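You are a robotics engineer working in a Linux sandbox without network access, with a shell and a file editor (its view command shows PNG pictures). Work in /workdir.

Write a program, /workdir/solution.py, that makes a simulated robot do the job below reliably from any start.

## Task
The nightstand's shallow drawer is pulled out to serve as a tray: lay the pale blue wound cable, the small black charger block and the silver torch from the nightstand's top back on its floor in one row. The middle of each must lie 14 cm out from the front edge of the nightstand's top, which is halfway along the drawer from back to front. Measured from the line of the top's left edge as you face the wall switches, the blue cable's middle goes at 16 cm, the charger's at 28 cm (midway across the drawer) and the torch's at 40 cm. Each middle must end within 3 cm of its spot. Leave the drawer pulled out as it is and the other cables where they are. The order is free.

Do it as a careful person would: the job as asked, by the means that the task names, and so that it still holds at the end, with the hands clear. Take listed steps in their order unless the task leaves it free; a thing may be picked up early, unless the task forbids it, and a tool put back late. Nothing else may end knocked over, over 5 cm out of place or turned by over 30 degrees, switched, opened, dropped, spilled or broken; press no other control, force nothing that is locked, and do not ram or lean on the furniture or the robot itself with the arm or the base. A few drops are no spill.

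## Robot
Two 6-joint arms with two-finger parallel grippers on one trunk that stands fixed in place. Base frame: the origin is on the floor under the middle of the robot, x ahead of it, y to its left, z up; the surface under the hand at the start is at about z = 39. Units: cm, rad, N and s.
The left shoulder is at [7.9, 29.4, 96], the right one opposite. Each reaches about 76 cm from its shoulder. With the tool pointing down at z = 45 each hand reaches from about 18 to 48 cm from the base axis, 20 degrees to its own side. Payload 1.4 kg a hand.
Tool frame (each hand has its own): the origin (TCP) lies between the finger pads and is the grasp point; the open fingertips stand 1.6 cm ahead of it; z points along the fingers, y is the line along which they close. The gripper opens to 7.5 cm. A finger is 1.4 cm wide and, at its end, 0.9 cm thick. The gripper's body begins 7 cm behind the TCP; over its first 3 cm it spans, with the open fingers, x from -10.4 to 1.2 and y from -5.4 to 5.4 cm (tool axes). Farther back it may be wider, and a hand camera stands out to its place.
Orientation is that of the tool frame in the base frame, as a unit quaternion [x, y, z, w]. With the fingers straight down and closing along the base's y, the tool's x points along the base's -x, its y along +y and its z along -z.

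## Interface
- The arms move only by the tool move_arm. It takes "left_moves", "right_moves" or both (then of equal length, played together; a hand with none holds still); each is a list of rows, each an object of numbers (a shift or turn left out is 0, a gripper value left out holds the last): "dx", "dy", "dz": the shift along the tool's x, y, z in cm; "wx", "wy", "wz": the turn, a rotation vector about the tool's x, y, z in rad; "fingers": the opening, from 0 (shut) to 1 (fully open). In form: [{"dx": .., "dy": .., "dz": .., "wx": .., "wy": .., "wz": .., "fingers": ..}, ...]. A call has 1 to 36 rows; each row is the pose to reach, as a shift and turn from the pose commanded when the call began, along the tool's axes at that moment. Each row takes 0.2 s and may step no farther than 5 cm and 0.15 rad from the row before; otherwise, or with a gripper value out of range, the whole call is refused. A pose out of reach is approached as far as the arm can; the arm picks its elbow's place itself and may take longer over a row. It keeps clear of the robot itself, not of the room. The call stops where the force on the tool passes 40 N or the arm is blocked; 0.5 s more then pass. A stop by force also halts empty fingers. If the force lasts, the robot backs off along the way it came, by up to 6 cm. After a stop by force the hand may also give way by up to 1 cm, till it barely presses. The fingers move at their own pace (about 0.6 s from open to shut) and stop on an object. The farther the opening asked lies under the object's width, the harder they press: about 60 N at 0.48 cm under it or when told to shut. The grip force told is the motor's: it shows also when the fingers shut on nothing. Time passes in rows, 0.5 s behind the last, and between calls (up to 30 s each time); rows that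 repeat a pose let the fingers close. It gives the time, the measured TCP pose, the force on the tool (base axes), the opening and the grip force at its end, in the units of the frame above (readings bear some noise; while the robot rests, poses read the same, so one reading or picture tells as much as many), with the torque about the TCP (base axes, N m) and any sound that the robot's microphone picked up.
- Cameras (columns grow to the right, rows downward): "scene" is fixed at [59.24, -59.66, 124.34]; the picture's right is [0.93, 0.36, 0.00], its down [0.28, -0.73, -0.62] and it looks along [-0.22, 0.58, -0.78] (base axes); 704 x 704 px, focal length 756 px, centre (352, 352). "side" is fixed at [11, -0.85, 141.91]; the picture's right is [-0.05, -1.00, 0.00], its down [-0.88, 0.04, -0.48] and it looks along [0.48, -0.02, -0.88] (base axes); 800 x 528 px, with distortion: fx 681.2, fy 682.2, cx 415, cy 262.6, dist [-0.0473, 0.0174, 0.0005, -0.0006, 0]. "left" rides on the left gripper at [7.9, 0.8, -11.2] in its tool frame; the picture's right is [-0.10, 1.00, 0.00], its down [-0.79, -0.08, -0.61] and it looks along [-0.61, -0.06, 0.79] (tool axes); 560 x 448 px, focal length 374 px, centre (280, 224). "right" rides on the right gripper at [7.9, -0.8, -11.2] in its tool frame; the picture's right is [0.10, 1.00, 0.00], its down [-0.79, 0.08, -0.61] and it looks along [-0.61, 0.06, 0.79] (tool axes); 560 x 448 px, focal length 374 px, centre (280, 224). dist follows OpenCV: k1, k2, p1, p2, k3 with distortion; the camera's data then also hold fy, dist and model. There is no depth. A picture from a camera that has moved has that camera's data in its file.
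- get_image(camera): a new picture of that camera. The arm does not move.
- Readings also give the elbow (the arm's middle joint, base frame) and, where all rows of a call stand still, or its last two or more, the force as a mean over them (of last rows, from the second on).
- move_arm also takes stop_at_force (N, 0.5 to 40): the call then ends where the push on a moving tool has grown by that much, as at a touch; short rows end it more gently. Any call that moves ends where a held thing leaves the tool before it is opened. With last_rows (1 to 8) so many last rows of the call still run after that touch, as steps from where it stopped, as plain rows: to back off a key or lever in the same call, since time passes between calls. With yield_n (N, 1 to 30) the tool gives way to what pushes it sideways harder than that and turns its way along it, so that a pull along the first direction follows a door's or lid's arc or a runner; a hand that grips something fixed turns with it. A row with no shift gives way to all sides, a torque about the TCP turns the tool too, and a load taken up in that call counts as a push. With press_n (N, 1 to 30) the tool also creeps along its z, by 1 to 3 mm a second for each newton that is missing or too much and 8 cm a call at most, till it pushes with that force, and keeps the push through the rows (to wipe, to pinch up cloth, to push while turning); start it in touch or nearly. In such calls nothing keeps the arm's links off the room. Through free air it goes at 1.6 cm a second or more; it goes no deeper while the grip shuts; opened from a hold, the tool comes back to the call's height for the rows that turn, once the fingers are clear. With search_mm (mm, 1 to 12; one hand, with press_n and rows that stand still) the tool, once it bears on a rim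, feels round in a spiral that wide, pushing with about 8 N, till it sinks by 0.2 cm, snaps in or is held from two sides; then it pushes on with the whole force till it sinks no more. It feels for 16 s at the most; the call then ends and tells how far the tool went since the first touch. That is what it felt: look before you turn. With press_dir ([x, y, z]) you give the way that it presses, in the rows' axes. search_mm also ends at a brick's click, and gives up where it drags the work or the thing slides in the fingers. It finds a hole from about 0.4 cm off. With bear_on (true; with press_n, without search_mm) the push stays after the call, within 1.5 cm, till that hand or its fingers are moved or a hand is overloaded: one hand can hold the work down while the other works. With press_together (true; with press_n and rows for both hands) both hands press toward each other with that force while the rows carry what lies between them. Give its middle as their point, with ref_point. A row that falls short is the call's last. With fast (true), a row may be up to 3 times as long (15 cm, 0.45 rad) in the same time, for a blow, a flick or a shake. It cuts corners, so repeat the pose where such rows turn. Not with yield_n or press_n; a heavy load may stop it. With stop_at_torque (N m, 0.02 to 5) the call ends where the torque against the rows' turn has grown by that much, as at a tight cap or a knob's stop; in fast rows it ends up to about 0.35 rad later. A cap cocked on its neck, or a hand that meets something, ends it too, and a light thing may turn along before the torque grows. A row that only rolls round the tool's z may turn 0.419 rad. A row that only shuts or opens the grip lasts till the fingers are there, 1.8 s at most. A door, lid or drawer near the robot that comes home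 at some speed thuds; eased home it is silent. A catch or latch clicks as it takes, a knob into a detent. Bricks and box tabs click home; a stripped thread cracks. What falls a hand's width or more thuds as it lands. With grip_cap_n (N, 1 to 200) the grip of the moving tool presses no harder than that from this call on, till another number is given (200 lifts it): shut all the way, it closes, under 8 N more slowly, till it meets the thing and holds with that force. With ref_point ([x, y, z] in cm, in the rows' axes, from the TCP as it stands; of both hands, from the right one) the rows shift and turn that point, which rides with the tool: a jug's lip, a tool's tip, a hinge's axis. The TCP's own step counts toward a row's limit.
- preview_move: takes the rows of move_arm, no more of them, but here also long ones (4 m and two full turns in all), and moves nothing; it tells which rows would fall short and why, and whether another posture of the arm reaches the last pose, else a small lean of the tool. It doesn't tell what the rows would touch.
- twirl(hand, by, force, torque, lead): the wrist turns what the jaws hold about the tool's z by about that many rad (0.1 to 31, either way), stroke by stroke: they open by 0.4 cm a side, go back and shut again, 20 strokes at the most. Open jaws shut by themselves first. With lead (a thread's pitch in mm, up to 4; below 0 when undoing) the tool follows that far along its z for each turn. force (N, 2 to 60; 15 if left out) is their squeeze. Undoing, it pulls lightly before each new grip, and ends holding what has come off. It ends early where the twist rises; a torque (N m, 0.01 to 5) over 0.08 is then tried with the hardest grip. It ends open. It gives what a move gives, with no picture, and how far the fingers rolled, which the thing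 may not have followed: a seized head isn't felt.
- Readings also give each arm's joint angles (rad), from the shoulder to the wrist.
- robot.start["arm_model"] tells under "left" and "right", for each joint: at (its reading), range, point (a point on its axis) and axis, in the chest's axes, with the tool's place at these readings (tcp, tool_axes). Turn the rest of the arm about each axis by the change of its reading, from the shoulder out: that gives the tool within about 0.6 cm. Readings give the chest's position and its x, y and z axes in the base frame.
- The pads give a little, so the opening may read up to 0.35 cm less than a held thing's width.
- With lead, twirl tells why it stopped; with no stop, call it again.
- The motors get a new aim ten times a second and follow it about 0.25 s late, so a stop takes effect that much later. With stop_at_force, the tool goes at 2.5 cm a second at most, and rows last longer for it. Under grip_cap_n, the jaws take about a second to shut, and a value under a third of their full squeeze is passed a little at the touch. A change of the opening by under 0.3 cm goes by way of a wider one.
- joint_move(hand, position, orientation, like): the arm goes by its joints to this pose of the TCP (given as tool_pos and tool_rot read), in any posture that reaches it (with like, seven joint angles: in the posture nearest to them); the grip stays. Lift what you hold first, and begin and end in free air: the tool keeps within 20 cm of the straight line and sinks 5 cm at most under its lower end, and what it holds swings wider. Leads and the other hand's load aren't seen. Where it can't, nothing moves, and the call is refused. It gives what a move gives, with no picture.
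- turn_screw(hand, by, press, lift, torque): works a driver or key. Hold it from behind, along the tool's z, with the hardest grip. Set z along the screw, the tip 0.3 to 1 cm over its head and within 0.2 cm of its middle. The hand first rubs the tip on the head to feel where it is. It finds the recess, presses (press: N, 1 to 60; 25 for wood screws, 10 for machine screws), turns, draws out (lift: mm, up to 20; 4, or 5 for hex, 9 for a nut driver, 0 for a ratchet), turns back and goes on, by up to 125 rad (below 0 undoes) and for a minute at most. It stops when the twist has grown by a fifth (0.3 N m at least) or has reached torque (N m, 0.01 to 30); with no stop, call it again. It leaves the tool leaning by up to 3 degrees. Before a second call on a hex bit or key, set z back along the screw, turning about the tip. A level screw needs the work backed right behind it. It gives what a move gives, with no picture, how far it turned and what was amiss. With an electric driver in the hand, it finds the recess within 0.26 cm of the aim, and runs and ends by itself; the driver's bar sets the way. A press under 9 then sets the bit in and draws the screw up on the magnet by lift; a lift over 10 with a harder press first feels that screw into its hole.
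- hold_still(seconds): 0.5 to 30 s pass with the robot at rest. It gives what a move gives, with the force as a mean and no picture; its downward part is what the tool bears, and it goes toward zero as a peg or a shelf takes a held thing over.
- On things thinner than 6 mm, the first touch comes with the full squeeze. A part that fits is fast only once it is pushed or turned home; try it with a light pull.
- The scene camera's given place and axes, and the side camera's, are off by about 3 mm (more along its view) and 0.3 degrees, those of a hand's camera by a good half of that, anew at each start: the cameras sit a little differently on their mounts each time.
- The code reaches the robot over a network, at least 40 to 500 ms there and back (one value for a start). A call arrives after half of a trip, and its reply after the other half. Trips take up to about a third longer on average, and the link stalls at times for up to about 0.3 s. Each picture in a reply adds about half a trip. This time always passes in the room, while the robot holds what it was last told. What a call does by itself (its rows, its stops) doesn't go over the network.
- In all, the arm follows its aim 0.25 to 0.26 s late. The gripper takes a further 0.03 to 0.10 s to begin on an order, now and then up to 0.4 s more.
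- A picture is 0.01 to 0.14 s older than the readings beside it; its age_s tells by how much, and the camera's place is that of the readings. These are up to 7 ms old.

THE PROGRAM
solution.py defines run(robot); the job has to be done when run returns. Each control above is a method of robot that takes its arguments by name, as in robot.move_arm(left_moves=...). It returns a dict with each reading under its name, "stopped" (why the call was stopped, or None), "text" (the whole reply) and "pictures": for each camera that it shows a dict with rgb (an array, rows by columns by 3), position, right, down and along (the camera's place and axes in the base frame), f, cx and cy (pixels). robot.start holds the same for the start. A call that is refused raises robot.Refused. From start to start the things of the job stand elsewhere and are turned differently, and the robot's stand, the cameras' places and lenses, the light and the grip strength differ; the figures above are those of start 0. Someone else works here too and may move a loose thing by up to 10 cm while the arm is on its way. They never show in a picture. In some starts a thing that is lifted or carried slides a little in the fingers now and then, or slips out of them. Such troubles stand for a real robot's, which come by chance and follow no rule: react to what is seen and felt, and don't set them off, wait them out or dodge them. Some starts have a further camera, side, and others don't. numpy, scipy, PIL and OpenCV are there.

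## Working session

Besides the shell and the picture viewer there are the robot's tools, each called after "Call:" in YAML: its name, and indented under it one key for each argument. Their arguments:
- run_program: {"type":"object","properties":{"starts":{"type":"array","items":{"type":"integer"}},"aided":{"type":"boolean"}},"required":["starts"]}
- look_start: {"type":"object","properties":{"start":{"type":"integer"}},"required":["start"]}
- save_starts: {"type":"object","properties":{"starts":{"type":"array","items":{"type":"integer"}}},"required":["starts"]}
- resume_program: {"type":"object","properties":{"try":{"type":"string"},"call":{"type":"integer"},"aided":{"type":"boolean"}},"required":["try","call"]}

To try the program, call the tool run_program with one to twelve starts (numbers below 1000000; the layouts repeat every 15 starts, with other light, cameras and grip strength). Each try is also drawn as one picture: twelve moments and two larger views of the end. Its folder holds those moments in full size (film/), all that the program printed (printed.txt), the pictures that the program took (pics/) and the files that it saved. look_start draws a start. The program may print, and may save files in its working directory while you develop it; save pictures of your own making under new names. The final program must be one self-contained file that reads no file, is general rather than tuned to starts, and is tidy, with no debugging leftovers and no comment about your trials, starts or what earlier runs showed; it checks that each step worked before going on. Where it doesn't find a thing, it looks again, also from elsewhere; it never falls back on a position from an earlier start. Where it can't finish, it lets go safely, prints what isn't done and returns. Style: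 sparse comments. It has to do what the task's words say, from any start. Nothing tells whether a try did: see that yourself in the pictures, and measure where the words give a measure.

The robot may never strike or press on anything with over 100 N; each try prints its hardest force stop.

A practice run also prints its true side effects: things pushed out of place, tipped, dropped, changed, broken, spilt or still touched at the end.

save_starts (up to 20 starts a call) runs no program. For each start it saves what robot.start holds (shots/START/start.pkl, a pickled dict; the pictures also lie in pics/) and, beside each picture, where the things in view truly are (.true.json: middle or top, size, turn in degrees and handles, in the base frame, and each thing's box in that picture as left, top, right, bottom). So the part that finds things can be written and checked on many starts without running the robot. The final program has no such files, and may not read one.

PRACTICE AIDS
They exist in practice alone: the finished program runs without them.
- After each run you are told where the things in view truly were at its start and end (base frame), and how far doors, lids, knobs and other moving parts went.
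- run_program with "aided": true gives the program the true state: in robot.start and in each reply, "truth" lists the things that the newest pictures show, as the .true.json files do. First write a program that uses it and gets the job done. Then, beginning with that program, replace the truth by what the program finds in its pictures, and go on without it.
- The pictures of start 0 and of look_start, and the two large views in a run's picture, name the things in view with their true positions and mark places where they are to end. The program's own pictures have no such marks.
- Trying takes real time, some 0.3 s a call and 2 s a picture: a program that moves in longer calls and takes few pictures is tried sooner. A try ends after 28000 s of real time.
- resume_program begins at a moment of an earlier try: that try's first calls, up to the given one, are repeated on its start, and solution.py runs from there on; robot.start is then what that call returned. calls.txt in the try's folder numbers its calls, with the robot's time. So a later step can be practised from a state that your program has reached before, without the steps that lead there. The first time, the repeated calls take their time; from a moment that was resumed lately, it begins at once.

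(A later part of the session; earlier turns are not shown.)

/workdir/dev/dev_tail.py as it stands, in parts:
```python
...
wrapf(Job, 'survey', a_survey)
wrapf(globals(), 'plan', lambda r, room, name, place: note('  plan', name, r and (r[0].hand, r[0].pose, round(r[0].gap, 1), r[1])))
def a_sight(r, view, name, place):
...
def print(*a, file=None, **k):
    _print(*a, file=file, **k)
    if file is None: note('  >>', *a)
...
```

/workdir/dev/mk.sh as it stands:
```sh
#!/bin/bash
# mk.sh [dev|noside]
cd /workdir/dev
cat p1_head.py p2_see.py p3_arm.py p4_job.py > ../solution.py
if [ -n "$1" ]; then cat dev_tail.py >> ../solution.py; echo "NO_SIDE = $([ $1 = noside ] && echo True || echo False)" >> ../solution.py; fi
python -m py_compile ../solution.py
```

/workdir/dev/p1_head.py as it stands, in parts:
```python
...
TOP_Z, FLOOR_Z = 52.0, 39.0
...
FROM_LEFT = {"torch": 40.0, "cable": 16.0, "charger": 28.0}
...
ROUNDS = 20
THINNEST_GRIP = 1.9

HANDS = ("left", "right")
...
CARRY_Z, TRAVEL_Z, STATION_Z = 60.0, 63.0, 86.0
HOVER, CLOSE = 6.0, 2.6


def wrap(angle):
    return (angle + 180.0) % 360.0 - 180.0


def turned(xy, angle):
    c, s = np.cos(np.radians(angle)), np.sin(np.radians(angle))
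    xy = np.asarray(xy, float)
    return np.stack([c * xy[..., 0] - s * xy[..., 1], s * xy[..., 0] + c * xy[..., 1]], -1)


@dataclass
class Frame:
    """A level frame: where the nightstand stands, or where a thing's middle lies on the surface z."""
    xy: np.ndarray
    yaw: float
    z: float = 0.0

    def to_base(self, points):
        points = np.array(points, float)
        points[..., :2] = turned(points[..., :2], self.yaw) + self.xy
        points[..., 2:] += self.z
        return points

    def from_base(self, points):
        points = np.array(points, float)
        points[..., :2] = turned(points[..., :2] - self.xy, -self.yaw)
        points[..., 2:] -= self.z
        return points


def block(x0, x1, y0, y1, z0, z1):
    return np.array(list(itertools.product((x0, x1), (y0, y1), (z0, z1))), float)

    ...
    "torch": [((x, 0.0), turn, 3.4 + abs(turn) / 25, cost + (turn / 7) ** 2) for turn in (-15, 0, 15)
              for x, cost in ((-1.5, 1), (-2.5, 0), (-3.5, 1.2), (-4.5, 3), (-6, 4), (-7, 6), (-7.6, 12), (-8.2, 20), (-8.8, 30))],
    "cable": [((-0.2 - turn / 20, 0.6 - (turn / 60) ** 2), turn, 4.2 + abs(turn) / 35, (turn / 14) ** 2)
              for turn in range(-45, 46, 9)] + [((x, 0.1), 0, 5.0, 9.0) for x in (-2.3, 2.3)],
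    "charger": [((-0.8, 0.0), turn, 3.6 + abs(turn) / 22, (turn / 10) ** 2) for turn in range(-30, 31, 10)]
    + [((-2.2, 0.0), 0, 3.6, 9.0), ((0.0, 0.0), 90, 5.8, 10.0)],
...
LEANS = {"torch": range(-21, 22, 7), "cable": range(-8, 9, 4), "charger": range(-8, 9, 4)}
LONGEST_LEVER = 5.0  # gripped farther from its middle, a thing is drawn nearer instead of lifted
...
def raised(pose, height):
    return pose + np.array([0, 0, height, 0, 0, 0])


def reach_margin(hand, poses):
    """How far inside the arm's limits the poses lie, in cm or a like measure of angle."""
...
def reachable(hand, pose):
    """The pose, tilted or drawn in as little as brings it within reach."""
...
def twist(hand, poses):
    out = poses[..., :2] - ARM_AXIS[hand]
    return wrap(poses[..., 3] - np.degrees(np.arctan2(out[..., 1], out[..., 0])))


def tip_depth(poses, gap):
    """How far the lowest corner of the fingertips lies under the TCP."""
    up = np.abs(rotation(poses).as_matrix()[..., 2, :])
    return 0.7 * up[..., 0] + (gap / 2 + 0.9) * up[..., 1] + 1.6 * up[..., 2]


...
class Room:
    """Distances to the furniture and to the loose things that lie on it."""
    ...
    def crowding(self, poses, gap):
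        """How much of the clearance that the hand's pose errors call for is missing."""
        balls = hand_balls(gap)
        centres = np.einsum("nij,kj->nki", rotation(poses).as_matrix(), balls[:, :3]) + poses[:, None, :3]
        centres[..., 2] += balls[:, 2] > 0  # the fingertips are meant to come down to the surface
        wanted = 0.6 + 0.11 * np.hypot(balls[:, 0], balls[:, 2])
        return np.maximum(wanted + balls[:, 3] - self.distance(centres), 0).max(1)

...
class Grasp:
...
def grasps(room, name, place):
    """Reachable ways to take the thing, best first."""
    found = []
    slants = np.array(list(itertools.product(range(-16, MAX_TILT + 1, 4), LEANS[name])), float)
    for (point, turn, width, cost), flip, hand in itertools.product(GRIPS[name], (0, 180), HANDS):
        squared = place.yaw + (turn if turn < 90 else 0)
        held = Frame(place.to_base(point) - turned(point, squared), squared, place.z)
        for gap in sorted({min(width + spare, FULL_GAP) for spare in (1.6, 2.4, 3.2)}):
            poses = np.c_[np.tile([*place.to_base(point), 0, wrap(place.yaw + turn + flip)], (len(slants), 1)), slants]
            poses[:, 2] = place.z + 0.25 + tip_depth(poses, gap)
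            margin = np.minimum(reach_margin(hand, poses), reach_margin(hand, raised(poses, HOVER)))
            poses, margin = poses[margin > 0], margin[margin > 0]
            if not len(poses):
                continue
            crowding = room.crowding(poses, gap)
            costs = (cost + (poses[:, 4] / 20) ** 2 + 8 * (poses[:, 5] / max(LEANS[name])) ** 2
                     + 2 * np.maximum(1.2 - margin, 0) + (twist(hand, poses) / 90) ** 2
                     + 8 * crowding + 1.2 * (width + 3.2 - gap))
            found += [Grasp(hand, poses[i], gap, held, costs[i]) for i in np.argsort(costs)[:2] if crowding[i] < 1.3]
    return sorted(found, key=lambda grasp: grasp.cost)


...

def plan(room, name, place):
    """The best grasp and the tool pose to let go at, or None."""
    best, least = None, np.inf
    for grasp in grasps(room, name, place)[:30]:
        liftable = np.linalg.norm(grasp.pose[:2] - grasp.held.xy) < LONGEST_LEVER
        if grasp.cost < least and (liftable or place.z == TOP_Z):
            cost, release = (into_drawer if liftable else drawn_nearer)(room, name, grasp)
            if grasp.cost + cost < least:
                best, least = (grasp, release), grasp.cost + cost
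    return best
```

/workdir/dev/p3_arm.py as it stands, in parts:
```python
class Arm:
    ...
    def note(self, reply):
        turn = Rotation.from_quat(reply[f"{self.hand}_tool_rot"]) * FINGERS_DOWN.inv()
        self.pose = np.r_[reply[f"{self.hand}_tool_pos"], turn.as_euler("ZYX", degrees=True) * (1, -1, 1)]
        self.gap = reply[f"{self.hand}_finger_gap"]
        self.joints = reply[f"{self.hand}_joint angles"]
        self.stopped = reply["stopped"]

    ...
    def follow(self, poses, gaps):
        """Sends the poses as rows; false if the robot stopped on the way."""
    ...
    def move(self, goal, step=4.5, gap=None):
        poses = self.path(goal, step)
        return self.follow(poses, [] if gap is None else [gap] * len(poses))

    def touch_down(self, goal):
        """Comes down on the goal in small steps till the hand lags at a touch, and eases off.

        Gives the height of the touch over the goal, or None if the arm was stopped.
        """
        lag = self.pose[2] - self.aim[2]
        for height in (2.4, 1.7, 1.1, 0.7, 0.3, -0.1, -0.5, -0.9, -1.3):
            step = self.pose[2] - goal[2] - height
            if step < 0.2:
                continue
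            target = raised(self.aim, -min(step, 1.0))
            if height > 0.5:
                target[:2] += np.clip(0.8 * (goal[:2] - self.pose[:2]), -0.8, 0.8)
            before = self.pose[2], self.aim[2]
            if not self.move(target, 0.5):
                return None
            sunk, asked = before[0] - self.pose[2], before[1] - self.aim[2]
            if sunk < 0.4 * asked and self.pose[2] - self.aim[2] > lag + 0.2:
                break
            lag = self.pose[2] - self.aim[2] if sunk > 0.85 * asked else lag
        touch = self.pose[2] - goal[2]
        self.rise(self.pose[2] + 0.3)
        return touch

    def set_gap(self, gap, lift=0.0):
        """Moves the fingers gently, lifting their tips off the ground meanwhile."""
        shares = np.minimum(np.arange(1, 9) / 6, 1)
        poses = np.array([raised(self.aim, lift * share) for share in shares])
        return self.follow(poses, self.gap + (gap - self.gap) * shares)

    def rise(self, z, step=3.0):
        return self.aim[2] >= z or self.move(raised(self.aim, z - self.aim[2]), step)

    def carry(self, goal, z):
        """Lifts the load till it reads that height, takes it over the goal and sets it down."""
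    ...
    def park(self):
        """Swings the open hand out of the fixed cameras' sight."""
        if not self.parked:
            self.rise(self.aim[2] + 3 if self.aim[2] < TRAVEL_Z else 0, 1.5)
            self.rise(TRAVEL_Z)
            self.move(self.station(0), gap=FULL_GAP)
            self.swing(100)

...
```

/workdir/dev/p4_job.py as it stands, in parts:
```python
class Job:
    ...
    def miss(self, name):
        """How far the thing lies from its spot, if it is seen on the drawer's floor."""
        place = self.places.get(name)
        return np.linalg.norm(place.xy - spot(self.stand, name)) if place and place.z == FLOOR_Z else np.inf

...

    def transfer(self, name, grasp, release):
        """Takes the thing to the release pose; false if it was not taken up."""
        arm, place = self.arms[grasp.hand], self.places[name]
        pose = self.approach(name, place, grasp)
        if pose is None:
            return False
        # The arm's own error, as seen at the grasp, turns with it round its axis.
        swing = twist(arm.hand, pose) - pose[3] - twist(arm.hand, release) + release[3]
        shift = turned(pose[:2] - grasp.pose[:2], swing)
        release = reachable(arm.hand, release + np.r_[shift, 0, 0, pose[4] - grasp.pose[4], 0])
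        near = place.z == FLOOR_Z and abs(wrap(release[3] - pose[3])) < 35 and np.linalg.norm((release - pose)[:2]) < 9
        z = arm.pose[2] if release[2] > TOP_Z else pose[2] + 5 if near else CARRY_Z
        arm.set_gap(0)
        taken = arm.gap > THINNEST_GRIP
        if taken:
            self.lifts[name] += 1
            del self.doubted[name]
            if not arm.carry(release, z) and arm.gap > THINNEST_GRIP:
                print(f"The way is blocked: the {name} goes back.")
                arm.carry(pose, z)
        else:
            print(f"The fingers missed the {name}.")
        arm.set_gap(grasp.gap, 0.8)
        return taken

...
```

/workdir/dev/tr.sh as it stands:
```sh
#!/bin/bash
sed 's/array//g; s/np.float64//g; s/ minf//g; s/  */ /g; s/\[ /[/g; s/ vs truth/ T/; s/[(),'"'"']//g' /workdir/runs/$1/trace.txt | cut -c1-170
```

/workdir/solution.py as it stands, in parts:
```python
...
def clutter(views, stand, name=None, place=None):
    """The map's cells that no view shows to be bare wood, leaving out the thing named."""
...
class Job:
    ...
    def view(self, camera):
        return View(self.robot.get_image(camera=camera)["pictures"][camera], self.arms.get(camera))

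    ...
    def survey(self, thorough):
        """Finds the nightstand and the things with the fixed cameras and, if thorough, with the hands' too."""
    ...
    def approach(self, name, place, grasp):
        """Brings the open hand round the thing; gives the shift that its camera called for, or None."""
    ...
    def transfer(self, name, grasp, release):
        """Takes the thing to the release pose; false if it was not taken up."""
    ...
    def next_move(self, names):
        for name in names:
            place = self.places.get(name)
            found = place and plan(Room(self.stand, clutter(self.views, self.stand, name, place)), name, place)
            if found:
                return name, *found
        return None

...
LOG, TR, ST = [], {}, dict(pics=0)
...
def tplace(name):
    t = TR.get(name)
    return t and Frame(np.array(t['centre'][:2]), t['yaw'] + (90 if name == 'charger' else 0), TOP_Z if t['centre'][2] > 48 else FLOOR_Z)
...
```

View /tmp/a.png

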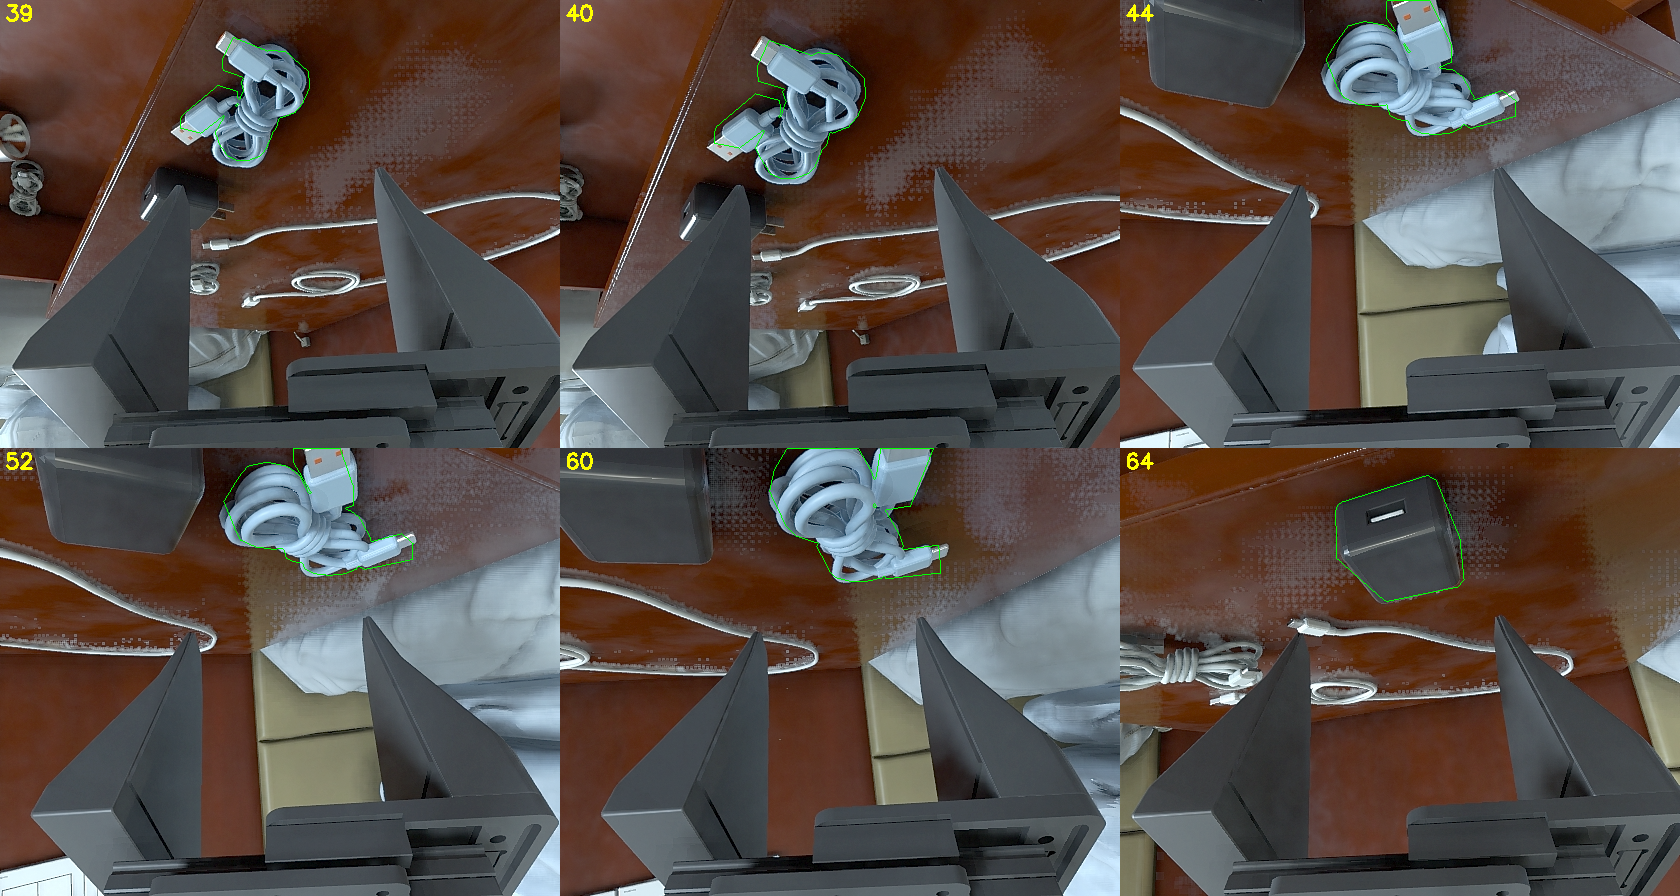

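```bash
cd /workdir/dev; python - <<'E'
s=open('p3_arm.py').read()
old=s[s.index('        lag = self.pose[2] - self.aim[2]\n'):s.index('        touch = self.pose[2] - goal[2]')]
new='''        while (height := self.pose[2] - goal[2]) > -1.3:
            step = 0.8 if height > 2 else 0.45
            target = raised(self.aim, -step)
            if height > 1:
                target[:2] += np.clip(0.7 * (goal[:2] - self.pose[:2]), -0.7, 0.7)
            if not self.move(target, 0.5):
                return None
            if self.pose[2] - goal[2] > height - 0.4 * step and self.pose[2] - self.aim[2] > TOUCH_LAG:
                break
'''
s=s.replace(old,new)
open('p3_arm.py','w').write(s)
s=open('p1_head.py').read()
s=s.replace("HOVER, CLOSE = 6.0, 2.6\n","HOVER, CLOSE = 6.0, 2.6\nTOUCH_LAG = 1.1  # the joints' friction alone holds the hand less far above its aim\n")
open('p1_head.py','w').write(s)
E
cat > exp_tail.py <<'E'

def run(robot):
    robot.start['pictures'] = dict.fromkeys(['scene', 'side'])
    job = Job(robot); job.survey(False)
    m = job.next_move(['charger']); job.transfer(*m); job.survey(False)
    stand = job.stand; room = Room(stand, clutter(job.views, stand, 'cable', job.places['cable'])); arm = job.arms['left']
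    home = job.places['cable'].xy
    for turn, lean, a, sink in COMBOS:
        if not arm.parked: arm.rise(66); job.view('side'); job.view('left')
        place = tplace('cable'); point = (a, 0.4)
        best = None
        for flip, sg in itertools.product((0, 180), (1, -1)):
            P = np.array([[*place.to_base(point), 0, wrap(place.yaw + turn + flip), t, sg * lean] for t in range(-10, 45, 2)], float)
            gap = 7.5 if abs(turn) > 10 else 6.6
            P[:, 2] = place.z + .25 + tip_depth(P, gap)
            c = abs(P[:, 4] - 26) + 1e3 * (np.minimum(reach_margin('left', P), reach_margin('left', raised(P, 6))) < .6) + 1e3 * (room.crowding(P, gap) > .9)
            if best is None or c.min() < best[0]: best = c.min(), P[c.argmin()]
        if best[0] > 500: note('EXP', turn, lean, 'infeasible'); continue
        g = Grasp('left', best[1], gap, place, 0); job.doubted['cable'] = place.xy
        pose = job.approach('cable', place, g)
        if pose is None: note('EXP', turn, lean, 'no approach'); continue
        tz = arm.pose[2] - pose[2]
        arm.set_gap(0, -sink * (tip_depth(pose, gap) - tip_depth(pose, 3))); g1 = arm.gap
        ok = arm.rise(arm.aim[2] + 5, 1.5); job.view('left'); t = TR['cable']; p2 = tplace('cable')
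        note('EXP', turn, lean, a, sink, 'pose', pose[3:], 'tz %.1f gap %.1f %.1f' % (tz, g1, arm.gap), 'rot', round(wrap(p2.yaw - place.yaw)), 'z', t['centre'][2], 'tilt', t['tilt'])
        if arm.gap > 0.5:
            back = pose.copy(); back[:2] += np.clip(home - place.xy, -2, 2); arm.carry(reachable('left', back), arm.pose[2])
        arm.set_gap(gap, 0.8)
    arm.park()
COMBOS = [(t, l, a, k) for t, l, a, k in ((0, 12, -.2, 1), (18, 8, -.6, 1), (-18, 8, .4, 1), (0, 16, -.2, 1), (27, 4, -.8, 1), (-27, 4, .8, 1), (9, 12, -.4, 1), (-9, 12, 0, 0),
          (18, 12, -.6, 1), (-18, 12, .4, 1), (27, 0, -.3, 1), (-27, 0, .2, 1), (0, 12, -.2, 0), (36, 0, -.9, 1), (-36, 0, 1.0, 1), (0, 20, -.2, 1))]
E
./mk.sh dev; cat exp_tail.py >> ../solution.py
```

```text
(no output)
```

Call:
run_program:
  starts: [7,9]
  aided: true

```text
start 7: the program ran to its end; ended at 443 s after 393 calls; force stops 0; side effects: none; picture: runs/010_start7/film.png
truly, at the start (base frame, cm): charger middle [56.7, 7.0, 53.1], turned -90.0 degrees; nightstand drawer top [38.0, 0.0, 39.0], turned -90.0 degrees; torch middle [66.8, -22.0, 54.2], turned 0.0 degrees; wound cable middle [58.0, 15.1, 52.9], turned 128.0 degrees; wound cable middle [60.4, -7.1, 53.4], turned -139.0 degrees; small plug middle [61.8, 0.3, 52.3], turned 123.0 degrees; nightstand drawer middle [40.0, 0.0, 41.9], slid to 30.0 (shut 0.0, open 30.0); wound cable middle [46.8, -17.9, 40.1], turned -90.0 degrees
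truly, at the end (base frame, cm): charger middle [37.5, 0.0, 40.1], turned -142.0 degrees; nightstand drawer top [38.0, 0.0, 39.0], turned -90.0 degrees; torch middle [66.8, -22.0, 54.2], turned 0.0 degrees; wound cable middle [67.6, 15.7, 52.9], turned 18.0 degrees; handset cord middle [12.2, -63.3, 55.9]; star key middle [32.3, -63.4, 58.5], slid to -0.0 (shut 0.0, open 0.2); zero key middle [32.3, -65.6, 58.5], slid to -0.0 (shut 0.0, open 0.2); hash key middle [32.3, -67.8, 58.5], slid to -0.0 (shut 0.0, open 0.2); seven key middle [34.7, -63.4, 58.5], slid to -0.0 (shut 0.0, open 0.2); eight key middle [34.7, -65.6, 58.5], slid to -0.0 (shut 0.0, open 0.2); handset middle [36.4, -57.7, 60.6], turned -90.0 degrees; nine key middle [34.7, -67.8, 58.5], slid to -0.0 (shut 0.0, open 0.2); four key middle [37.1, -63.4, 58.5], slid to -0.0 (shut 0.0, open 0.2)
truly, parts that move: nightstand drawer slides from 0 (shut) to 300 (open) mm: 300 at the start, 300 to 300 on the way, 300 at the end; four key slides from 0 (shut) to 2 (open) mm: -0 at the start, -0 to -0 on the way, -0 at the end; one key slides from 0 (shut) to 2 (open) mm: -0 at the start, -0 to -0 on the way, -0 at the end; seven key slides from 0 (shut) to 2 (open) mm: -0 at the start, -0 to -0 on the way, -0 at the end; star key slides from 0 (shut) to 2 (open) mm: -0 at the start, -0 to -0 on the way, -0 at the end; five key slides from 0 (shut) to 2 (open) mm: -0 at the start, -0 to -0 on the way, -0 at the end; two key slides from 0 (shut) to 2 (open) mm: -0 at the start, -0 to -0 on the way, -0 at the end; eight key slides from 0 (shut) to 2 (open) mm: -0 at the start, -0 to -0 on the way, -0 at the end
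The left arm was stopped: stopped in row 6 (left hand): the held thing left the tool; the commanded pose is now the measured one
The left arm was stopped: stopped in row 4 (left hand): the held thing left the tool; the commanded pose is now the measured one

start 9: the program ran to its end; ended at 798 s after 560 calls; force stops 0; side effects: none; picture: runs/010_start9/film.png
truly, at the start (base frame, cm): charger middle [56.7, 12.0, 53.1], turned -90.0 degrees; nightstand drawer top [38.0, 5.0, 39.0], turned -90.0 degrees; torch middle [62.3, -11.5, 54.2], turned 0.0 degrees; wound cable middle [58.7, 20.9, 52.9], turned 130.0 degrees; wound cable middle [60.4, -2.1, 53.4], turned -139.0 degrees; small plug middle [61.8, 5.3, 52.3], turned 123.0 degrees; wound cable middle [46.8, -12.9, 40.1], turned -90.0 degrees; nightstand drawer middle [40.0, 5.0, 41.9], slid to 30.0 (shut 0.0, open 30.0); wide plug middle [73.3, -8.2, 52.4], turned -171.0 degrees; nightstand drawer ring middle [20.8, 5.0, 43.5], turned to 0.0 degrees (shut 0.0, open 100.0); handset middle [36.4, -52.7, 60.6], turned -90.0 degrees
truly, at the end (base frame, cm): charger middle [38.2, 5.1, 40.1], turned -131.0 degrees; nightstand drawer top [38.0, 5.0, 39.0], turned -90.0 degrees; torch middle [62.3, -11.5, 54.2], turned 0.0 degrees; wound cable middle [57.9, 23.2, 52.9], turned -178.0 degrees; handset cord middle [12.2, -58.3, 55.9]; hash key middle [32.3, -62.8, 58.5], slid to -0.0 (shut 0.0, open 0.2); zero key middle [32.3, -60.6, 58.5], slid to -0.0 (shut 0.0, open 0.2); star key middle [32.3, -58.4, 58.5], slid to -0.0 (shut 0.0, open 0.2); nine key middle [34.7, -62.8, 58.5], slid to -0.0 (shut 0.0, open 0.2); eight key middle [34.7, -60.6, 58.5], slid to -0.0 (shut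 0.0, open 0.2); seven key middle [34.7, -58.4, 58.5], slid to -0.0 (shut 0.0, open 0.2)
truly, parts that move: nightstand drawer slides from 0 (shut) to 300 (open) mm: 300 at the start, 300 to 300 on the way, 300 at the end; nightstand drawer ring turns from 0 (shut) to 100 (open) degrees: 0 at the start, 0 to 0 on the way, 0 at the end; five key slides from 0 (shut) to 2 (open) mm: -0 at the start, -0 to -0 on the way, -0 at the end; eight key slides from 0 (shut) to 2 (open) mm: -0 at the start, -0 to -0 on the way, -0 at the end; zero key slides from 0 (shut) to 2 (open) mm: -0 at the start, -0 to -0 on the way, -0 at the end; nine key slides from 0 (shut) to 2 (open) mm: -0 at the start, -0 to -0 on the way, -0 at the end; hash key slides from 0 (shut) to 2 (open) mm: -0 at the start, -0 to -0 on the way, -0 at the end; star key slides from 0 (shut) to 2 (open) mm: -0 at the start, -0 to -0 on the way, -0 at the end
The left arm was stopped: stopped in row 6 (left hand): the held thing left the tool; the commanded pose is now the measured one
```

```bash
cd /workdir; for s in 7 9; do dev/tr.sh 010_start$s | grep -E 'EXP|>>'; echo; done
```

```text
EXP 0 12 -0.2 1 pose [-52. 26. 12.] tz -0.5 gap 0.0 0.0 rot 18 z 52.9 tilt 10
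EXP 18 8 -0.6 1 pose [-16. 26. 8.] tz -0.5 gap 2.8 2.8 rot 9 z 57.0 tilt 3
EXP -18 8 0.4 1 pose [-43. 26. 8.] tz -0.5 gap 2.4 2.4 rot -6 z 56.9 tilt 10
EXP 0 16 -0.2 1 pose [-31. 26. 16.] tz -0.5 gap 0.0 0.0 rot 24 z 52.9 tilt 10
EXP 27 4 -0.8 1 pose [20. 26. 4.] tz 0.3 gap 2.5 2.5 rot -2 z 56.4 tilt 8
EXP -27 4 0.8 1 pose [-37. 26. 4.] tz -0.6 gap 4.2 4.2 rot -1 z 57.0 tilt 10
 >> The left arm was stopped: stopped in row 6 left hand: the held thing left the tool; the commanded pose is now the measured one
EXP 9 12 -0.4 1 pose [-2. 26. -12.] tz -0.5 gap 0.0 0.0 rot -38 z 52.9 tilt 10
EXP -9 12 0 0 pose [-58. 26. 12.] tz -0.5 gap 1.6 1.6 rot 5 z 56.2 tilt 42
EXP 18 12 -0.6 1 pose [-23. 26. 12.] tz -0.5 gap 0.0 0.0 rot 14 z 52.9 tilt 10
 >> The left arm was stopped: stopped in row 4 left hand: the held thing left the tool; the commanded pose is now the measured one
EXP -18 12 0.4 1 pose [-45. 26. 12.] tz -0.5 gap 1.6 0.0 rot 174 z 52.9 tilt 10
EXP 27 0 -0.3 1 pose [-6. 46. 0.] tz 0.5 gap 0.0 0.0 rot 51 z 52.9 tilt 10
EXP -27 0 infeasible
EXP 0 12 infeasible
EXP 36 0 infeasible
EXP -36 0 infeasible
EXP 0 20 infeasible

EXP 0 12 -0.2 1 pose [-50. 26. 12.] tz -0.0 gap 0.0 0.0 rot 18 z 52.9 tilt 10
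EXP 18 8 -0.6 1 pose [-14. 26. 8.] tz -0.0 gap 2.8 2.8 rot 5 z 57.0 tilt 3
EXP -18 8 0.4 1 pose [-44. 26. 8.] tz -0.0 gap 2.6 2.6 rot -9 z 56.8 tilt 11
EXP 0 16 -0.2 1 pose [-32. 26. 16.] tz 0.0 gap 0.0 0.0 rot 21 z 52.9 tilt 10
EXP 27 4 -0.8 1 pose [16. 26. 4.] tz -0.0 gap 2.8 2.8 rot 2 z 57.1 tilt 7
EXP -27 4 0.8 1 pose [-36. 26. 4.] tz -0.1 gap 2.6 2.6 rot -21 z 57.0 tilt 16
EXP 9 12 -0.4 1 pose [-20. 26. 12.] tz 0.0 gap 0.0 0.0 rot 30 z 52.9 tilt 10
EXP -9 12 0 0 pose [-8. 26. 12.] tz -0.0 gap 2.4 2.4 rot 4 z 57.5 tilt 3
EXP 18 12 -0.6 1 pose [23. 26. -12.] tz -0.1 gap 2.7 2.7 rot 4 z 56.6 tilt 9
 >> The left arm was stopped: stopped in row 6 left hand: the held thing left the tool; the commanded pose is now the measured one
EXP -18 12 0.4 1 pose [-10. 26. 12.] tz -0.0 gap 1.6 0.0 rot -12 z 52.9 tilt 10
EXP 27 0 -0.3 1 pose [23. 26. 0.] tz 0.1 gap 2.6 2.6 rot -1 z 56.9 tilt 4
EXP -27 0 0.2 1 pose [-33. 26. 0.] tz 0.0 gap 2.6 2.6 rot -18 z 56.8 tilt 9
EXP 0 12 -0.2 0 pose [-24. 26. 12.] tz -0.0 gap 1.6 1.6 rot 12 z 56.0 tilt 35
EXP 36 0 -0.9 1 pose [28. 26. 0.] tz -0.0 gap 2.6 2.6 rot 2 z 56.5 tilt 10
EXP -36 0 1.0 1 pose [-42. 26. 0.] tz -0.0 gap 2.6 2.6 rot -31 z 56.7 tilt 12
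EXP 0 20 -0.2 1 pose [-33. 26. 20.] tz -0.0 gap 0.0 0.0 rot 35 z 52.9 tilt 10
```

```bash
cd /workdir/dev; python - <<'E'
s=open('p1_head.py').read()
old=s[s.index('    "cable": [((-0.2 - turn'):s.index('    "charger": [((-0.8, 0.0), turn')]
s=s.replace(old,'''    "cable": [((-0.1 - turn / 38, 0.4), turn, 4.2 + abs(turn) / 24, (turn / 18) ** 2) for turn in range(-45, 46, 9)]
    + [((x, 0.2), 0, 5.0, 12.0) for x in (-1.8, 1.8)],
''')
s=s.replace('''              for x, cost in ((-1.5, 1), (-2.5, 0), (-3.5, 1.2), (-4.5, 3), (-6, 4), (-7, 6), (-7.6, 12), (-8.2, 20), (-8.8, 30))],''','''              for x, cost in ((-1.5, 1), (-2.5, 0), (-3.5, 1.2), (-4.5, 3), (-6, 4), (-7, 6), (-7.6, 12),
                              (-8.2, 20), (-8.8, 30))],''')
s=s.replace("8 * (poses[:, 5] / max(LEANS[name])) ** 2","10 * (poses[:, 5] / max(LEANS[name])) ** 2")
old=s[s.index('def plan('):]
s=s.replace(old,'''@dataclass
class Move:
    name: str
    grasp: Grasp
    release: np.ndarray
    cost: float


def plan(room, name, place):
    """The best move of the thing toward its spot, or None."""
    best, least = None, np.inf
    for grasp in grasps(room, name, place)[:30]:
        liftable = np.linalg.norm(grasp.pose[:2] - grasp.held.xy) < LONGEST_LEVER
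        if grasp.cost < least and (liftable or place.z == TOP_Z):
            cost, release = (into_drawer if liftable else drawn_nearer)(room, name, grasp)
            if grasp.cost + cost < least:
                least = grasp.cost + cost
                best = Move(name, grasp, release, least)
    return best


''')
open('p1_head.py','w').write(s)

s=open('p3_arm.py').read()
s=s.replace("self.rise(self.pose[2] + 0.3)\n        return touch","self.rise(self.pose[2] - 0.5)\n        return touch")
old=s[s.index('    def set_gap('):s.index('    def rise(')]
s=s.replace(old,'''    def set_gap(self, gap, lift):
        shares = np.minimum(np.arange(1, 9) / 6, 1)
        poses = np.array([raised(self.aim, lift * share) for share in shares])
        return self.follow(poses, self.gap + (gap - self.gap) * shares)

    def shut(self):
        """Keeps the fingertips on the ground as they close; true if they hold something."""
        self.set_gap(0, tip_depth(self.aim, THINNEST_GRIP) - tip_depth(self.aim, self.gap))
        return self.holding

    def let_go(self, gap):
        """Takes the fingertips off the ground as they open."""
        self.rise(self.pose[2] + 0.2)
        self.set_gap(gap, 0.8)

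    @property
    def holding(self):
        return THINNEST_GRIP < self.gap < THICKEST_GRIP

''')
open('p3_arm.py','w').write(s)
s=open('p1_head.py').read()
s=s.replace("THINNEST_GRIP = 1.9\n","THINNEST_GRIP, THICKEST_GRIP = 1.9, 6.5\n")
open('p1_head.py','w').write(s)

s=open('p4_job.py').read()
old=s[s.index('    def transfer('):]
s=s.replace(old,'''    def transfer(self, move):
        """Carries out the move; false if the thing was not taken up."""
        name, grasp, release = move.name, move.grasp, move.release
        arm, place = self.arms[grasp.hand], self.places[name]
        pose = self.approach(name, place, grasp)
        if pose is None:
            return False
        # The arm's own error, as seen at the grasp, turns with it round its axis.
        swing = twist(arm.hand, pose) - pose[3] - twist(arm.hand, release) + release[3]
        shift = turned(pose[:2] - grasp.pose[:2], swing)
        release = reachable(arm.hand, release + np.r_[shift, 0, 0, pose[4] - grasp.pose[4], 0])
        near = place.z == FLOOR_Z and abs(wrap(release[3] - pose[3])) < 35 and np.linalg.norm((release - pose)[:2]) < 9
        z = arm.pose[2] if release[2] > TOP_Z else pose[2] + 5 if near else CARRY_Z
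        taken = arm.shut()
        if taken:
            self.lifts[name] += 1
            del self.doubted[name]
            if not arm.carry(release, z) and arm.holding:
                print(f"The way is blocked: the {name} goes back.")
                arm.carry(pose, z)
        else:
            print(f"The fingers missed the {name}.")
        arm.let_go(grasp.gap)
        return taken

    def next_move(self, names):
        """The torch goes first, as it needs room in the drawer; then whichever is easier to take."""
        moves = [plan(Room(self.stand, clutter(self.views, self.stand, name, place)), name, place)
                 for name, place in self.places.items() if place and name in names]
        return min(filter(None, moves), key=lambda move: (move.name != "torch", move.cost), default=None)

    def work(self):
        failures = 0
        for _ in range(ROUNDS):
            thorough = failures > 1 or len(self.cameras) < 2
            self.survey(thorough)
            todo = self.todo()
            if not todo:
                return
            move = self.next_move(["torch"] if "torch" in todo and not thorough else todo)
            if move:
                failures = 0 if self.transfer(move) else failures + 1
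            else:
                failures += 2
            if failures > 7:
                break
        self.survey(True)


def run(robot):
    job = Job(robot)
    job.work()
    print(*(f"{name} {job.miss(name):.1f}" for name in FROM_LEFT))
''')
open('p4_job.py','w').write(s)
s=open('dev_tail.py').read()
s=s.replace("r and (r[0].hand, r[0].pose, round(r[0].gap, 1), r[1])","r and (r.grasp.hand[0], r.grasp.pose, round(r.grasp.gap, 1), r.release[:4], round(r.cost))")
open('dev_tail.py','w').write(s)
E
./mk.sh dev
```

```text
(no output)
```

Call:
run_program:
  starts: [0,1,2,4,5,29]
  aided: true

```text
start 0: the program ran to its end; ended at 399 s after 244 calls; force stops 1, the hardest at 40 N; side effects: none; picture: runs/011_start0/film.png
truly, at the start (base frame, cm): charger middle [51.7, 2.0, 53.1], turned -90.0 degrees; nightstand drawer top [33.0, -5.0, 39.0], turned -90.0 degrees; torch middle [64.0, -24.7, 54.2], turned 0.0 degrees; wound cable middle [53.5, 9.7, 52.9], turned -86.0 degrees; wound cable middle [55.4, -12.1, 53.4], turned -139.0 degrees; small plug middle [56.8, -4.6, 52.3], turned 123.0 degrees; wound cable middle [41.8, -22.9, 40.1], turned -90.0 degrees; nightstand drawer middle [35.0, -5.0, 41.9], slid to 30.0 (shut 0.0, open 30.0)
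truly, at the end (base frame, cm): charger middle [34.0, -5.8, 40.1], turned -138.0 degrees; nightstand drawer top [33.1, -5.0, 39.0], turned -90.0 degrees; torch middle [33.4, -17.2, 41.2], turned 32.0 degrees; wound cable middle [32.8, 7.7, 39.9], turned 107.0 degrees; handset cord middle [7.2, -68.3, 55.9]; star key middle [27.3, -68.4, 58.5], slid to -0.0 (shut 0.0, open 0.2); zero key middle [27.3, -70.6, 58.5], slid to -0.0 (shut 0.0, open 0.2); hash key middle [27.3, -72.8, 58.5], slid to -0.0 (shut 0.0, open 0.2); handset middle [31.4, -62.7, 60.6], turned -90.0 degrees; seven key middle [29.7, -68.4, 58.5], slid to -0.0 (shut 0.0, open 0.2); eight key middle [29.7, -70.6, 58.5], slid to -0.0 (shut 0.0, open 0.2); nine key middle [29.7, -72.8, 58.5], slid to -0.0 (shut 0.0, open 0.2); telephone middle [31.5, -67.5, 57.1], turned -90.0 degrees
truly, parts that move: nightstand drawer slides from 0 (shut) to 300 (open) mm: 300 at the start, 299 to 300 on the way, 299.1 at the end; night light switch turns from -4 (shut) to 4 (open) degrees: -4.5 at the start, -4.5 to -4.5 on the way, -4.5 at the end; window bed lamp switch turns from -4 (shut) to 4 (open) degrees: -4.5 at the start, -4.5 to -4.5 on the way, -4.5 at the end; wall bed lamp switch turns from -4 (shut) to 4 (open) degrees: -4.5 at the start, -4.5 to -4.5 on the way, -4.5 at the end; room light switch turns from -4 (shut) to 4 (open) degrees: 4.5 at the start, 4.5 to 4.5 on the way, 4.5 at the end; do not disturb switch turns from -4 (shut) to 4 (open) degrees: -4.5 at the start, -4.5 to -4.5 on the way, -4.5 at the end; please clean switch turns from -4 (shut) to 4 (open) degrees: -4.5 at the start, -4.5 to -4.5 on the way, -4.5 at the end; hall light switch turns from -4 (shut) to 4 (open) degrees: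 4.5 at the start, 4.5 to 4.5 on the way, 4.5 at the end
The torch does not lie as the survey showed.
The left arm was stopped: stopped in row 4 (left hand): the force on the tool passed its limit at 40 N (the readings are from after the stop); the commanded pose is now the measured one
torch 0.5 cable 0.7 charger 1.2

start 1: the program ran to its end; ended at 294 s after 190 calls; force stops 1, the hardest at 40 N; side effects: none; picture: runs/011_start1/film.png
truly, at the start (base frame, cm): charger middle [51.7, 7.0, 53.1], turned -90.0 degrees; nightstand drawer top [33.0, 0.0, 39.0], turned -90.0 degrees; torch middle [63.4, -23.1, 54.2], turned 0.0 degrees; wound cable middle [50.1, 16.4, 52.9], turned 13.0 degrees; wound cable middle [55.4, -7.1, 53.4], turned -139.0 degrees; small plug middle [56.8, 0.4, 52.3], turned 123.0 degrees; wound cable middle [41.8, -17.9, 40.1], turned -90.0 degrees; wide plug middle [68.3, -13.2, 52.4], turned -171.0 degrees; nightstand drawer middle [35.0, 0.0, 41.9], slid to 30.0 (shut 0.0, open 30.0); charging cable middle [75.0, 2.9, 52.3]
truly, at the end (base frame, cm): charger middle [34.2, 0.4, 40.1], turned -122.0 degrees; nightstand drawer top [33.9, 0.0, 39.0], turned -90.0 degrees; torch middle [33.3, -11.4, 41.2], turned 23.0 degrees; wound cable middle [34.0, 12.7, 39.9], turned 16.0 degrees; handset cord middle [7.2, -63.3, 55.9]; zero key middle [27.3, -65.6, 58.5], slid to -0.0 (shut 0.0, open 0.2); hash key middle [27.3, -67.8, 58.5], slid to -0.0 (shut 0.0, open 0.2); handset middle [31.4, -57.7, 60.6], turned -90.0 degrees; four key middle [32.1, -63.4, 58.5], slid to -0.0 (shut 0.0, open 0.2); telephone middle [31.5, -62.5, 57.1], turned -90.0 degrees; one key middle [34.5, -63.4, 58.5], slid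 to -0.0 (shut 0.0, open 0.2); two key middle [34.5, -65.6, 58.5], slid to -0.0 (shut 0.0, open 0.2)
truly, parts that move: nightstand drawer slides from 0 (shut) to 300 (open) mm: 300 at the start, 290.3 to 300 on the way, 290.7 at the end; one key slides from 0 (shut) to 2 (open) mm: -0 at the start, -0 to -0 on the way, -0 at the end; four key slides from 0 (shut) to 2 (open) mm: -0 at the start, -0 to -0 on the way, -0 at the end; two key slides from 0 (shut) to 2 (open) mm: -0 at the start, -0 to -0 on the way, -0 at the end; zero key slides from 0 (shut) to 2 (open) mm: -0 at the start, -0 to -0 on the way, -0 at the end; hash key slides from 0 (shut) to 2 (open) mm: -0 at the start, -0 to -0 on the way, -0 at the end
The left arm was stopped: stopped in row 2 (left hand): the force on the tool passed its limit at 40 N (the readings are from after the stop); the commanded pose is now the measured one
The fingers met something above the charger.
torch 0.9 cable 0.7 charger 0.6

start 2: the program ran to its end; ended at 301 s after 192 calls; force stops 0; side effects: none; picture: runs/011_start2/film.png
truly, at the start (base frame, cm): charger middle [51.7, 12.0, 53.1], turned -90.0 degrees; nightstand drawer top [33.0, 5.1, 39.0], turned -90.0 degrees; torch middle [65.5, -19.4, 54.2], turned 0.0 degrees; wound cable middle [52.8, 21.5, 52.9], turned -135.0 degrees; wound cable middle [55.4, -2.1, 53.4], turned -139.0 degrees; small plug middle [56.8, 5.4, 52.3], turned 123.0 degrees; nightstand drawer middle [35.0, 5.1, 41.9], slid to 30.0 (shut 0.0, open 30.0); wide plug middle [68.3, -8.2, 52.4], turned -171.0 degrees; wound cable middle [41.8, -12.9, 40.1], turned -90.0 degrees
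truly, at the end (base frame, cm): charger middle [32.6, 5.5, 40.1], turned -119.0 degrees; nightstand drawer top [33.2, 5.1, 39.0], turned -90.0 degrees; torch middle [32.9, -7.2, 41.2], turned 43.0 degrees; wound cable middle [32.9, 17.5, 39.9], turned -146.0 degrees; handset cord middle [7.2, -58.3, 55.9]; zero key middle [27.3, -60.6, 58.5], slid to -0.0 (shut 0.0, open 0.2); hash key middle [27.3, -62.8, 58.5], slid to -0.0 (shut 0.0, open 0.2); star key middle [27.3, -58.4, 58.5], slid to -0.0 (shut 0.0, open 0.2); eight key middle [29.7, -60.6, 58.5], slid to -0.0 (shut 0.0, open 0.2); nine key middle [29.7, -62.8, 58.5], slid to -0.0 (shut 0.0, open 0.2); seven key middle [29.7, -58.4, 58.5], slid to -0.0 (shut 0.0, open 0.2); handset middle [31.4, -52.7, 60.6], turned -90.0 degrees; five key middle [32.1, -60.6, 58.5], slid to -0.0 (shut 0.0, open 0.2); six key middle [32.1, -62.8, 58.5], slid to -0.0 (shut 0.0, open 0.2); four key middle [32.1, -58.4, 58.5], slid to -0.0 (shut 0.0, open 0.2); telephone middle [31.5, -57.5, 57.1], turned -90.0 degrees
truly, parts that move: nightstand drawer slides from 0 (shut) to 300 (open) mm: 300 at the start, 297.7 to 300 on the way, 297.9 at the end; one key slides from 0 (shut) to 2 (open) mm: -0 at the start, -0 to -0 on the way, -0 at the end; four key slides from 0 (shut) to 2 (open) mm: -0 at the start, -0 to -0 on the way, -0 at the end; seven key slides from 0 (shut) to 2 (open) mm: -0 at the start, -0 to -0 on the way, -0 at the end; star key slides from 0 (shut) to 2 (open) mm: -0 at the start, -0 to -0 on the way, -0 at the end; two key slides from 0 (shut) to 2 (open) mm: -0 at the start, -0 to -0 on the way, -0 at the end; five key slides from 0 (shut) to 2 (open) mm: -0 at the start, -0 to -0 on the way, -0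 at the end; eight key slides from 0 (shut) to 2 (open) mm: -0 at the start, -0 to -0 on the way, -0 at the end
The right arm was stopped: stopped in row 1 (right hand): the held thing left the tool; the commanded pose is now the measured one
torch 0.2 cable 0.5 charger 0.9

start 4: the program ran to its end; ended at 544 s after 370 calls; force stops 1, the hardest at 40 N; side effects: none; picture: runs/011_start4/film.png
truly, at the start (base frame, cm): charger middle [56.7, 7.0, 53.1], turned -90.0 degrees; nightstand drawer top [38.0, 0.0, 39.0], turned -90.0 degrees; torch middle [65.3, -18.3, 54.2], turned 0.0 degrees; wound cable middle [58.0, 19.9, 52.9], turned 103.0 degrees; wound cable middle [60.4, -7.1, 53.4], turned -139.0 degrees; small plug middle [61.8, 0.3, 52.3], turned 123.0 degrees; nightstand drawer middle [40.0, 0.0, 41.9], slid to 30.0 (shut 0.0, open 30.0); wound cable middle [46.8, -17.9, 40.1], turned -90.0 degrees
truly, at the end (base frame, cm): charger middle [37.6, -0.1, 40.1], turned -148.0 degrees; nightstand drawer top [38.1, 0.0, 39.0], turned -90.0 degrees; torch middle [37.4, -11.4, 41.2], turned 13.0 degrees; wound cable middle [38.2, 12.8, 39.9], turned 114.0 degrees; handset cord middle [12.2, -63.3, 55.9]; star key middle [32.3, -63.4, 58.5], slid to -0.0 (shut 0.0, open 0.2); seven key middle [34.7, -63.4, 58.5], slid to -0.0 (shut 0.0, open 0.2); handset middle [36.4, -57.7, 60.6], turned -90.0 degrees; four key middle [37.1, -63.4, 58.5], slid to -0.0 (shut 0.0, open 0.2); telephone middle [36.5, -62.5, 57.1], turned -90.0 degrees
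truly, parts that move: nightstand drawer slides from 0 (shut) to 300 (open) mm: 300 at the start, 299.2 to 300 on the way, 299.2 at the end; star key slides from 0 (shut) to 2 (open) mm: -0 at the start, -0 to -0 on the way, -0 at the end; seven key slides from 0 (shut) to 2 (open) mm: -0 at the start, -0 to -0 on the way, -0 at the end; four key slides from 0 (shut) to 2 (open) mm: -0 at the start, -0 to -0 on the way, -0 at the end; night light switch turns from -4 (shut) to 4 (open) degrees: -4.5 at the start, -4.5 to -4.5 on the way, -4.5 at the end; window bed lamp switch turns from -4 (shut) to 4 (open) degrees: -4.5 at the start, -4.5 to -4.5 on the way, -4.5 at the end; wall bed lamp switch turns from -4 (shut) to 4 (open) degrees: -4.5 at the start, -4.5 to -4.5 on the way, -4.5 at the end; nightstand drawer ring turns from 0 (shut) to 100 (open) degrees: 0 at the start, 0 to 0 on the way, 0 at the end
The torch lies 3.0 cm from where the survey showed it.
The left arm was stopped: stopped in row 3 (left hand): the force on the tool passed its limit at 40 N (the readings are from after the stop); the commanded pose is now the measured one
The charger does not lie as the survey showed.
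The charger does not lie as the survey showed.
torch 0.8 cable 0.7 charger 0.4

start 5: the program ran to its end; ended at 471 s after 280 calls; force stops 0; side effects: none; picture: runs/011_start5/film.png
truly, at the start (base frame, cm): charger middle [51.7, 12.0, 53.1], turned -90.0 degrees; nightstand drawer top [33.0, 5.0, 39.0], turned -90.0 degrees; torch middle [65.4, -19.4, 54.2], turned 0.0 degrees; wound cable middle [53.7, 20.5, 52.9], turned -78.0 degrees; small plug middle [56.8, 5.4, 52.3], turned 123.0 degrees; wound cable middle [55.4, -2.1, 53.4], turned -139.0 degrees; nightstand drawer middle [35.0, 5.0, 41.9], slid to 30.0 (shut 0.0, open 30.0); wound cable middle [41.8, -12.9, 40.1], turned -90.0 degrees; wide plug middle [68.3, -8.2, 52.4], turned -171.0 degrees
truly, at the end (base frame, cm): charger middle [32.5, 5.9, 40.1], turned -89.0 degrees; nightstand drawer top [33.0, 5.0, 39.0], turned -90.0 degrees; torch middle [32.8, -6.5, 40.9], turned 29.0 degrees; wound cable middle [33.2, 17.0, 39.9], turned -46.0 degrees; handset cord middle [7.2, -58.3, 55.9]; hash key middle [27.3, -62.8, 58.5], slid to -0.0 (shut 0.0, open 0.2); zero key middle [27.3, -60.6, 58.5], slid to -0.0 (shut 0.0, open 0.2); star key middle [27.3, -58.4, 58.5], slid to -0.0 (shut 0.0, open 0.2); nine key middle [29.7, -62.8, 58.5], slid to -0.0 (shut 0.0, open 0.2); eight key middle [29.7, -60.6, 58.5], slid to -0.0 (shut 0.0, open 0.2); seven key middle [29.7, -58.4, 58.5], slid to -0.0 (shut 0.0, open 0.2); handset middle [31.4, -52.7, 60.6], turned -90.0 degrees; six key middle [32.1, -62.8, 58.5], slid to -0.0 (shut 0.0, open 0.2); five key middle [32.1, -60.6, 58.5], slid to -0.0 (shut 0.0, open 0.2); four key middle [32.1, -58.4, 58.5], slid to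 -0.0 (shut 0.0, open 0.2); telephone middle [31.5, -57.5, 57.1], turned -90.0 degrees
truly, parts that move: nightstand drawer slides from 0 (shut) to 300 (open) mm: 300 at the start, 299.6 to 300 on the way, 299.6 at the end; one key slides from 0 (shut) to 2 (open) mm: -0 at the start, -0 to -0 on the way, -0 at the end; four key slides from 0 (shut) to 2 (open) mm: -0 at the start, -0 to -0 on the way, -0 at the end; seven key slides from 0 (shut) to 2 (open) mm: -0 at the start, -0 to -0 on the way, -0 at the end; star key slides from 0 (shut) to 2 (open) mm: -0 at the start, -0 to -0 on the way, -0 at the end; two key slides from 0 (shut) to 2 (open) mm: -0 at the start, -0 to -0 on the way, -0 at the end; five key slides from 0 (shut) to 2 (open) mm: -0 at the start, -0 to -0 on the way, -0 at the end; eight key slides from 0 (shut) to 2 (open) mm: -0 at the start, -0 to -0 on the way, -0 at the end
The torch does not lie as the survey showed.
The torch lies 3.1 cm from where the survey showed it.
The left arm was stopped: stopped in row 5 (left hand): the held thing left the tool; the commanded pose is now the measured one
torch 0.2 cable 0.3 charger 1.3

start 29: the program ran to its end; ended at 732 s after 345 calls; force stops 0; side effects: hank was dropped, not set down; picture: runs/011_start29/film.png
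truly, at the start (base frame, cm): charger middle [61.7, 7.0, 53.1], turned -90.0 degrees; nightstand drawer top [43.0, 0.1, 39.0], turned -90.0 degrees; torch middle [67.7, -22.6, 54.2], turned 0.0 degrees; wound cable middle [60.5, 15.8, 52.9], turned -83.0 degrees; wound cable middle [65.4, -7.1, 53.4], turned -139.0 degrees; nightstand drawer middle [45.0, 0.1, 41.9], slid to 30.0 (shut 0.0, open 30.0); wound cable middle [51.8, -17.9, 40.1], turned -90.0 degrees; small plug middle [66.8, 0.4, 52.3], turned 123.0 degrees; handset middle [41.4, -57.7, 60.6], turned -90.0 degrees; wide plug middle [78.3, -13.2, 52.4], turned -171.0 degrees
truly, at the end (base frame, cm): charger middle [42.3, 0.3, 40.1], turned -155.0 degrees; nightstand drawer top [43.0, 0.1, 39.0], turned -90.0 degrees; torch middle [42.5, -10.7, 41.2], turned -67.0 degrees; wound cable middle [54.2, -5.7, 39.9], turned 111.0 degrees; handset cord middle [17.2, -63.3, 55.9]; star key middle [37.3, -63.4, 58.5], slid to -0.0 (shut 0.0, open 0.2); zero key middle [37.3, -65.6, 58.5], slid to -0.0 (shut 0.0, open 0.2)
truly, parts that move: nightstand drawer slides from 0 (shut) to 300 (open) mm: 300 at the start, 299.7 to 300 on the way, 299.8 at the end; star key slides from 0 (shut) to 2 (open) mm: -0 at the start, -0 to -0 on the way, -0 at the end; seven key slides from 0 (shut) to 2 (open) mm: -0 at the start, -0 to -0 on the way, -0 at the end; four key slides from 0 (shut) to 2 (open) mm: -0 at the start, -0 to -0 on the way, -0 at the end; one key slides from 0 (shut) to 2 (open) mm: -0 at the start, -0 to -0 on the way, -0 at the end; zero key slides from 0 (shut) to 2 (open) mm: -0 at the start, -0 to -0 on the way, -0 at the end; eight key slides from 0 (shut) to 2 (open) mm: -0 at the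 start, -0 to -0 on the way, -0 at the end; room light switch turns from -4 (shut) to 4 (open) degrees: 4.5 at the start, 4.5 to 4.5 on the way, 4.5 at the end
The fingers met something above the torch.
The fingers met something above the torch.
The fingers met something above the torch.
The fingers met something above the torch.
The left arm was stopped: stopped in row 20 (left hand): the held thing left the tool; the commanded pose is now the measured one
The fingers missed the cable.
The right arm was stopped: stopped in row 2 (right hand): the held thing left the tool; the commanded pose is now the measured one
torch 1.3 cable 21.1 charger 0.7
```

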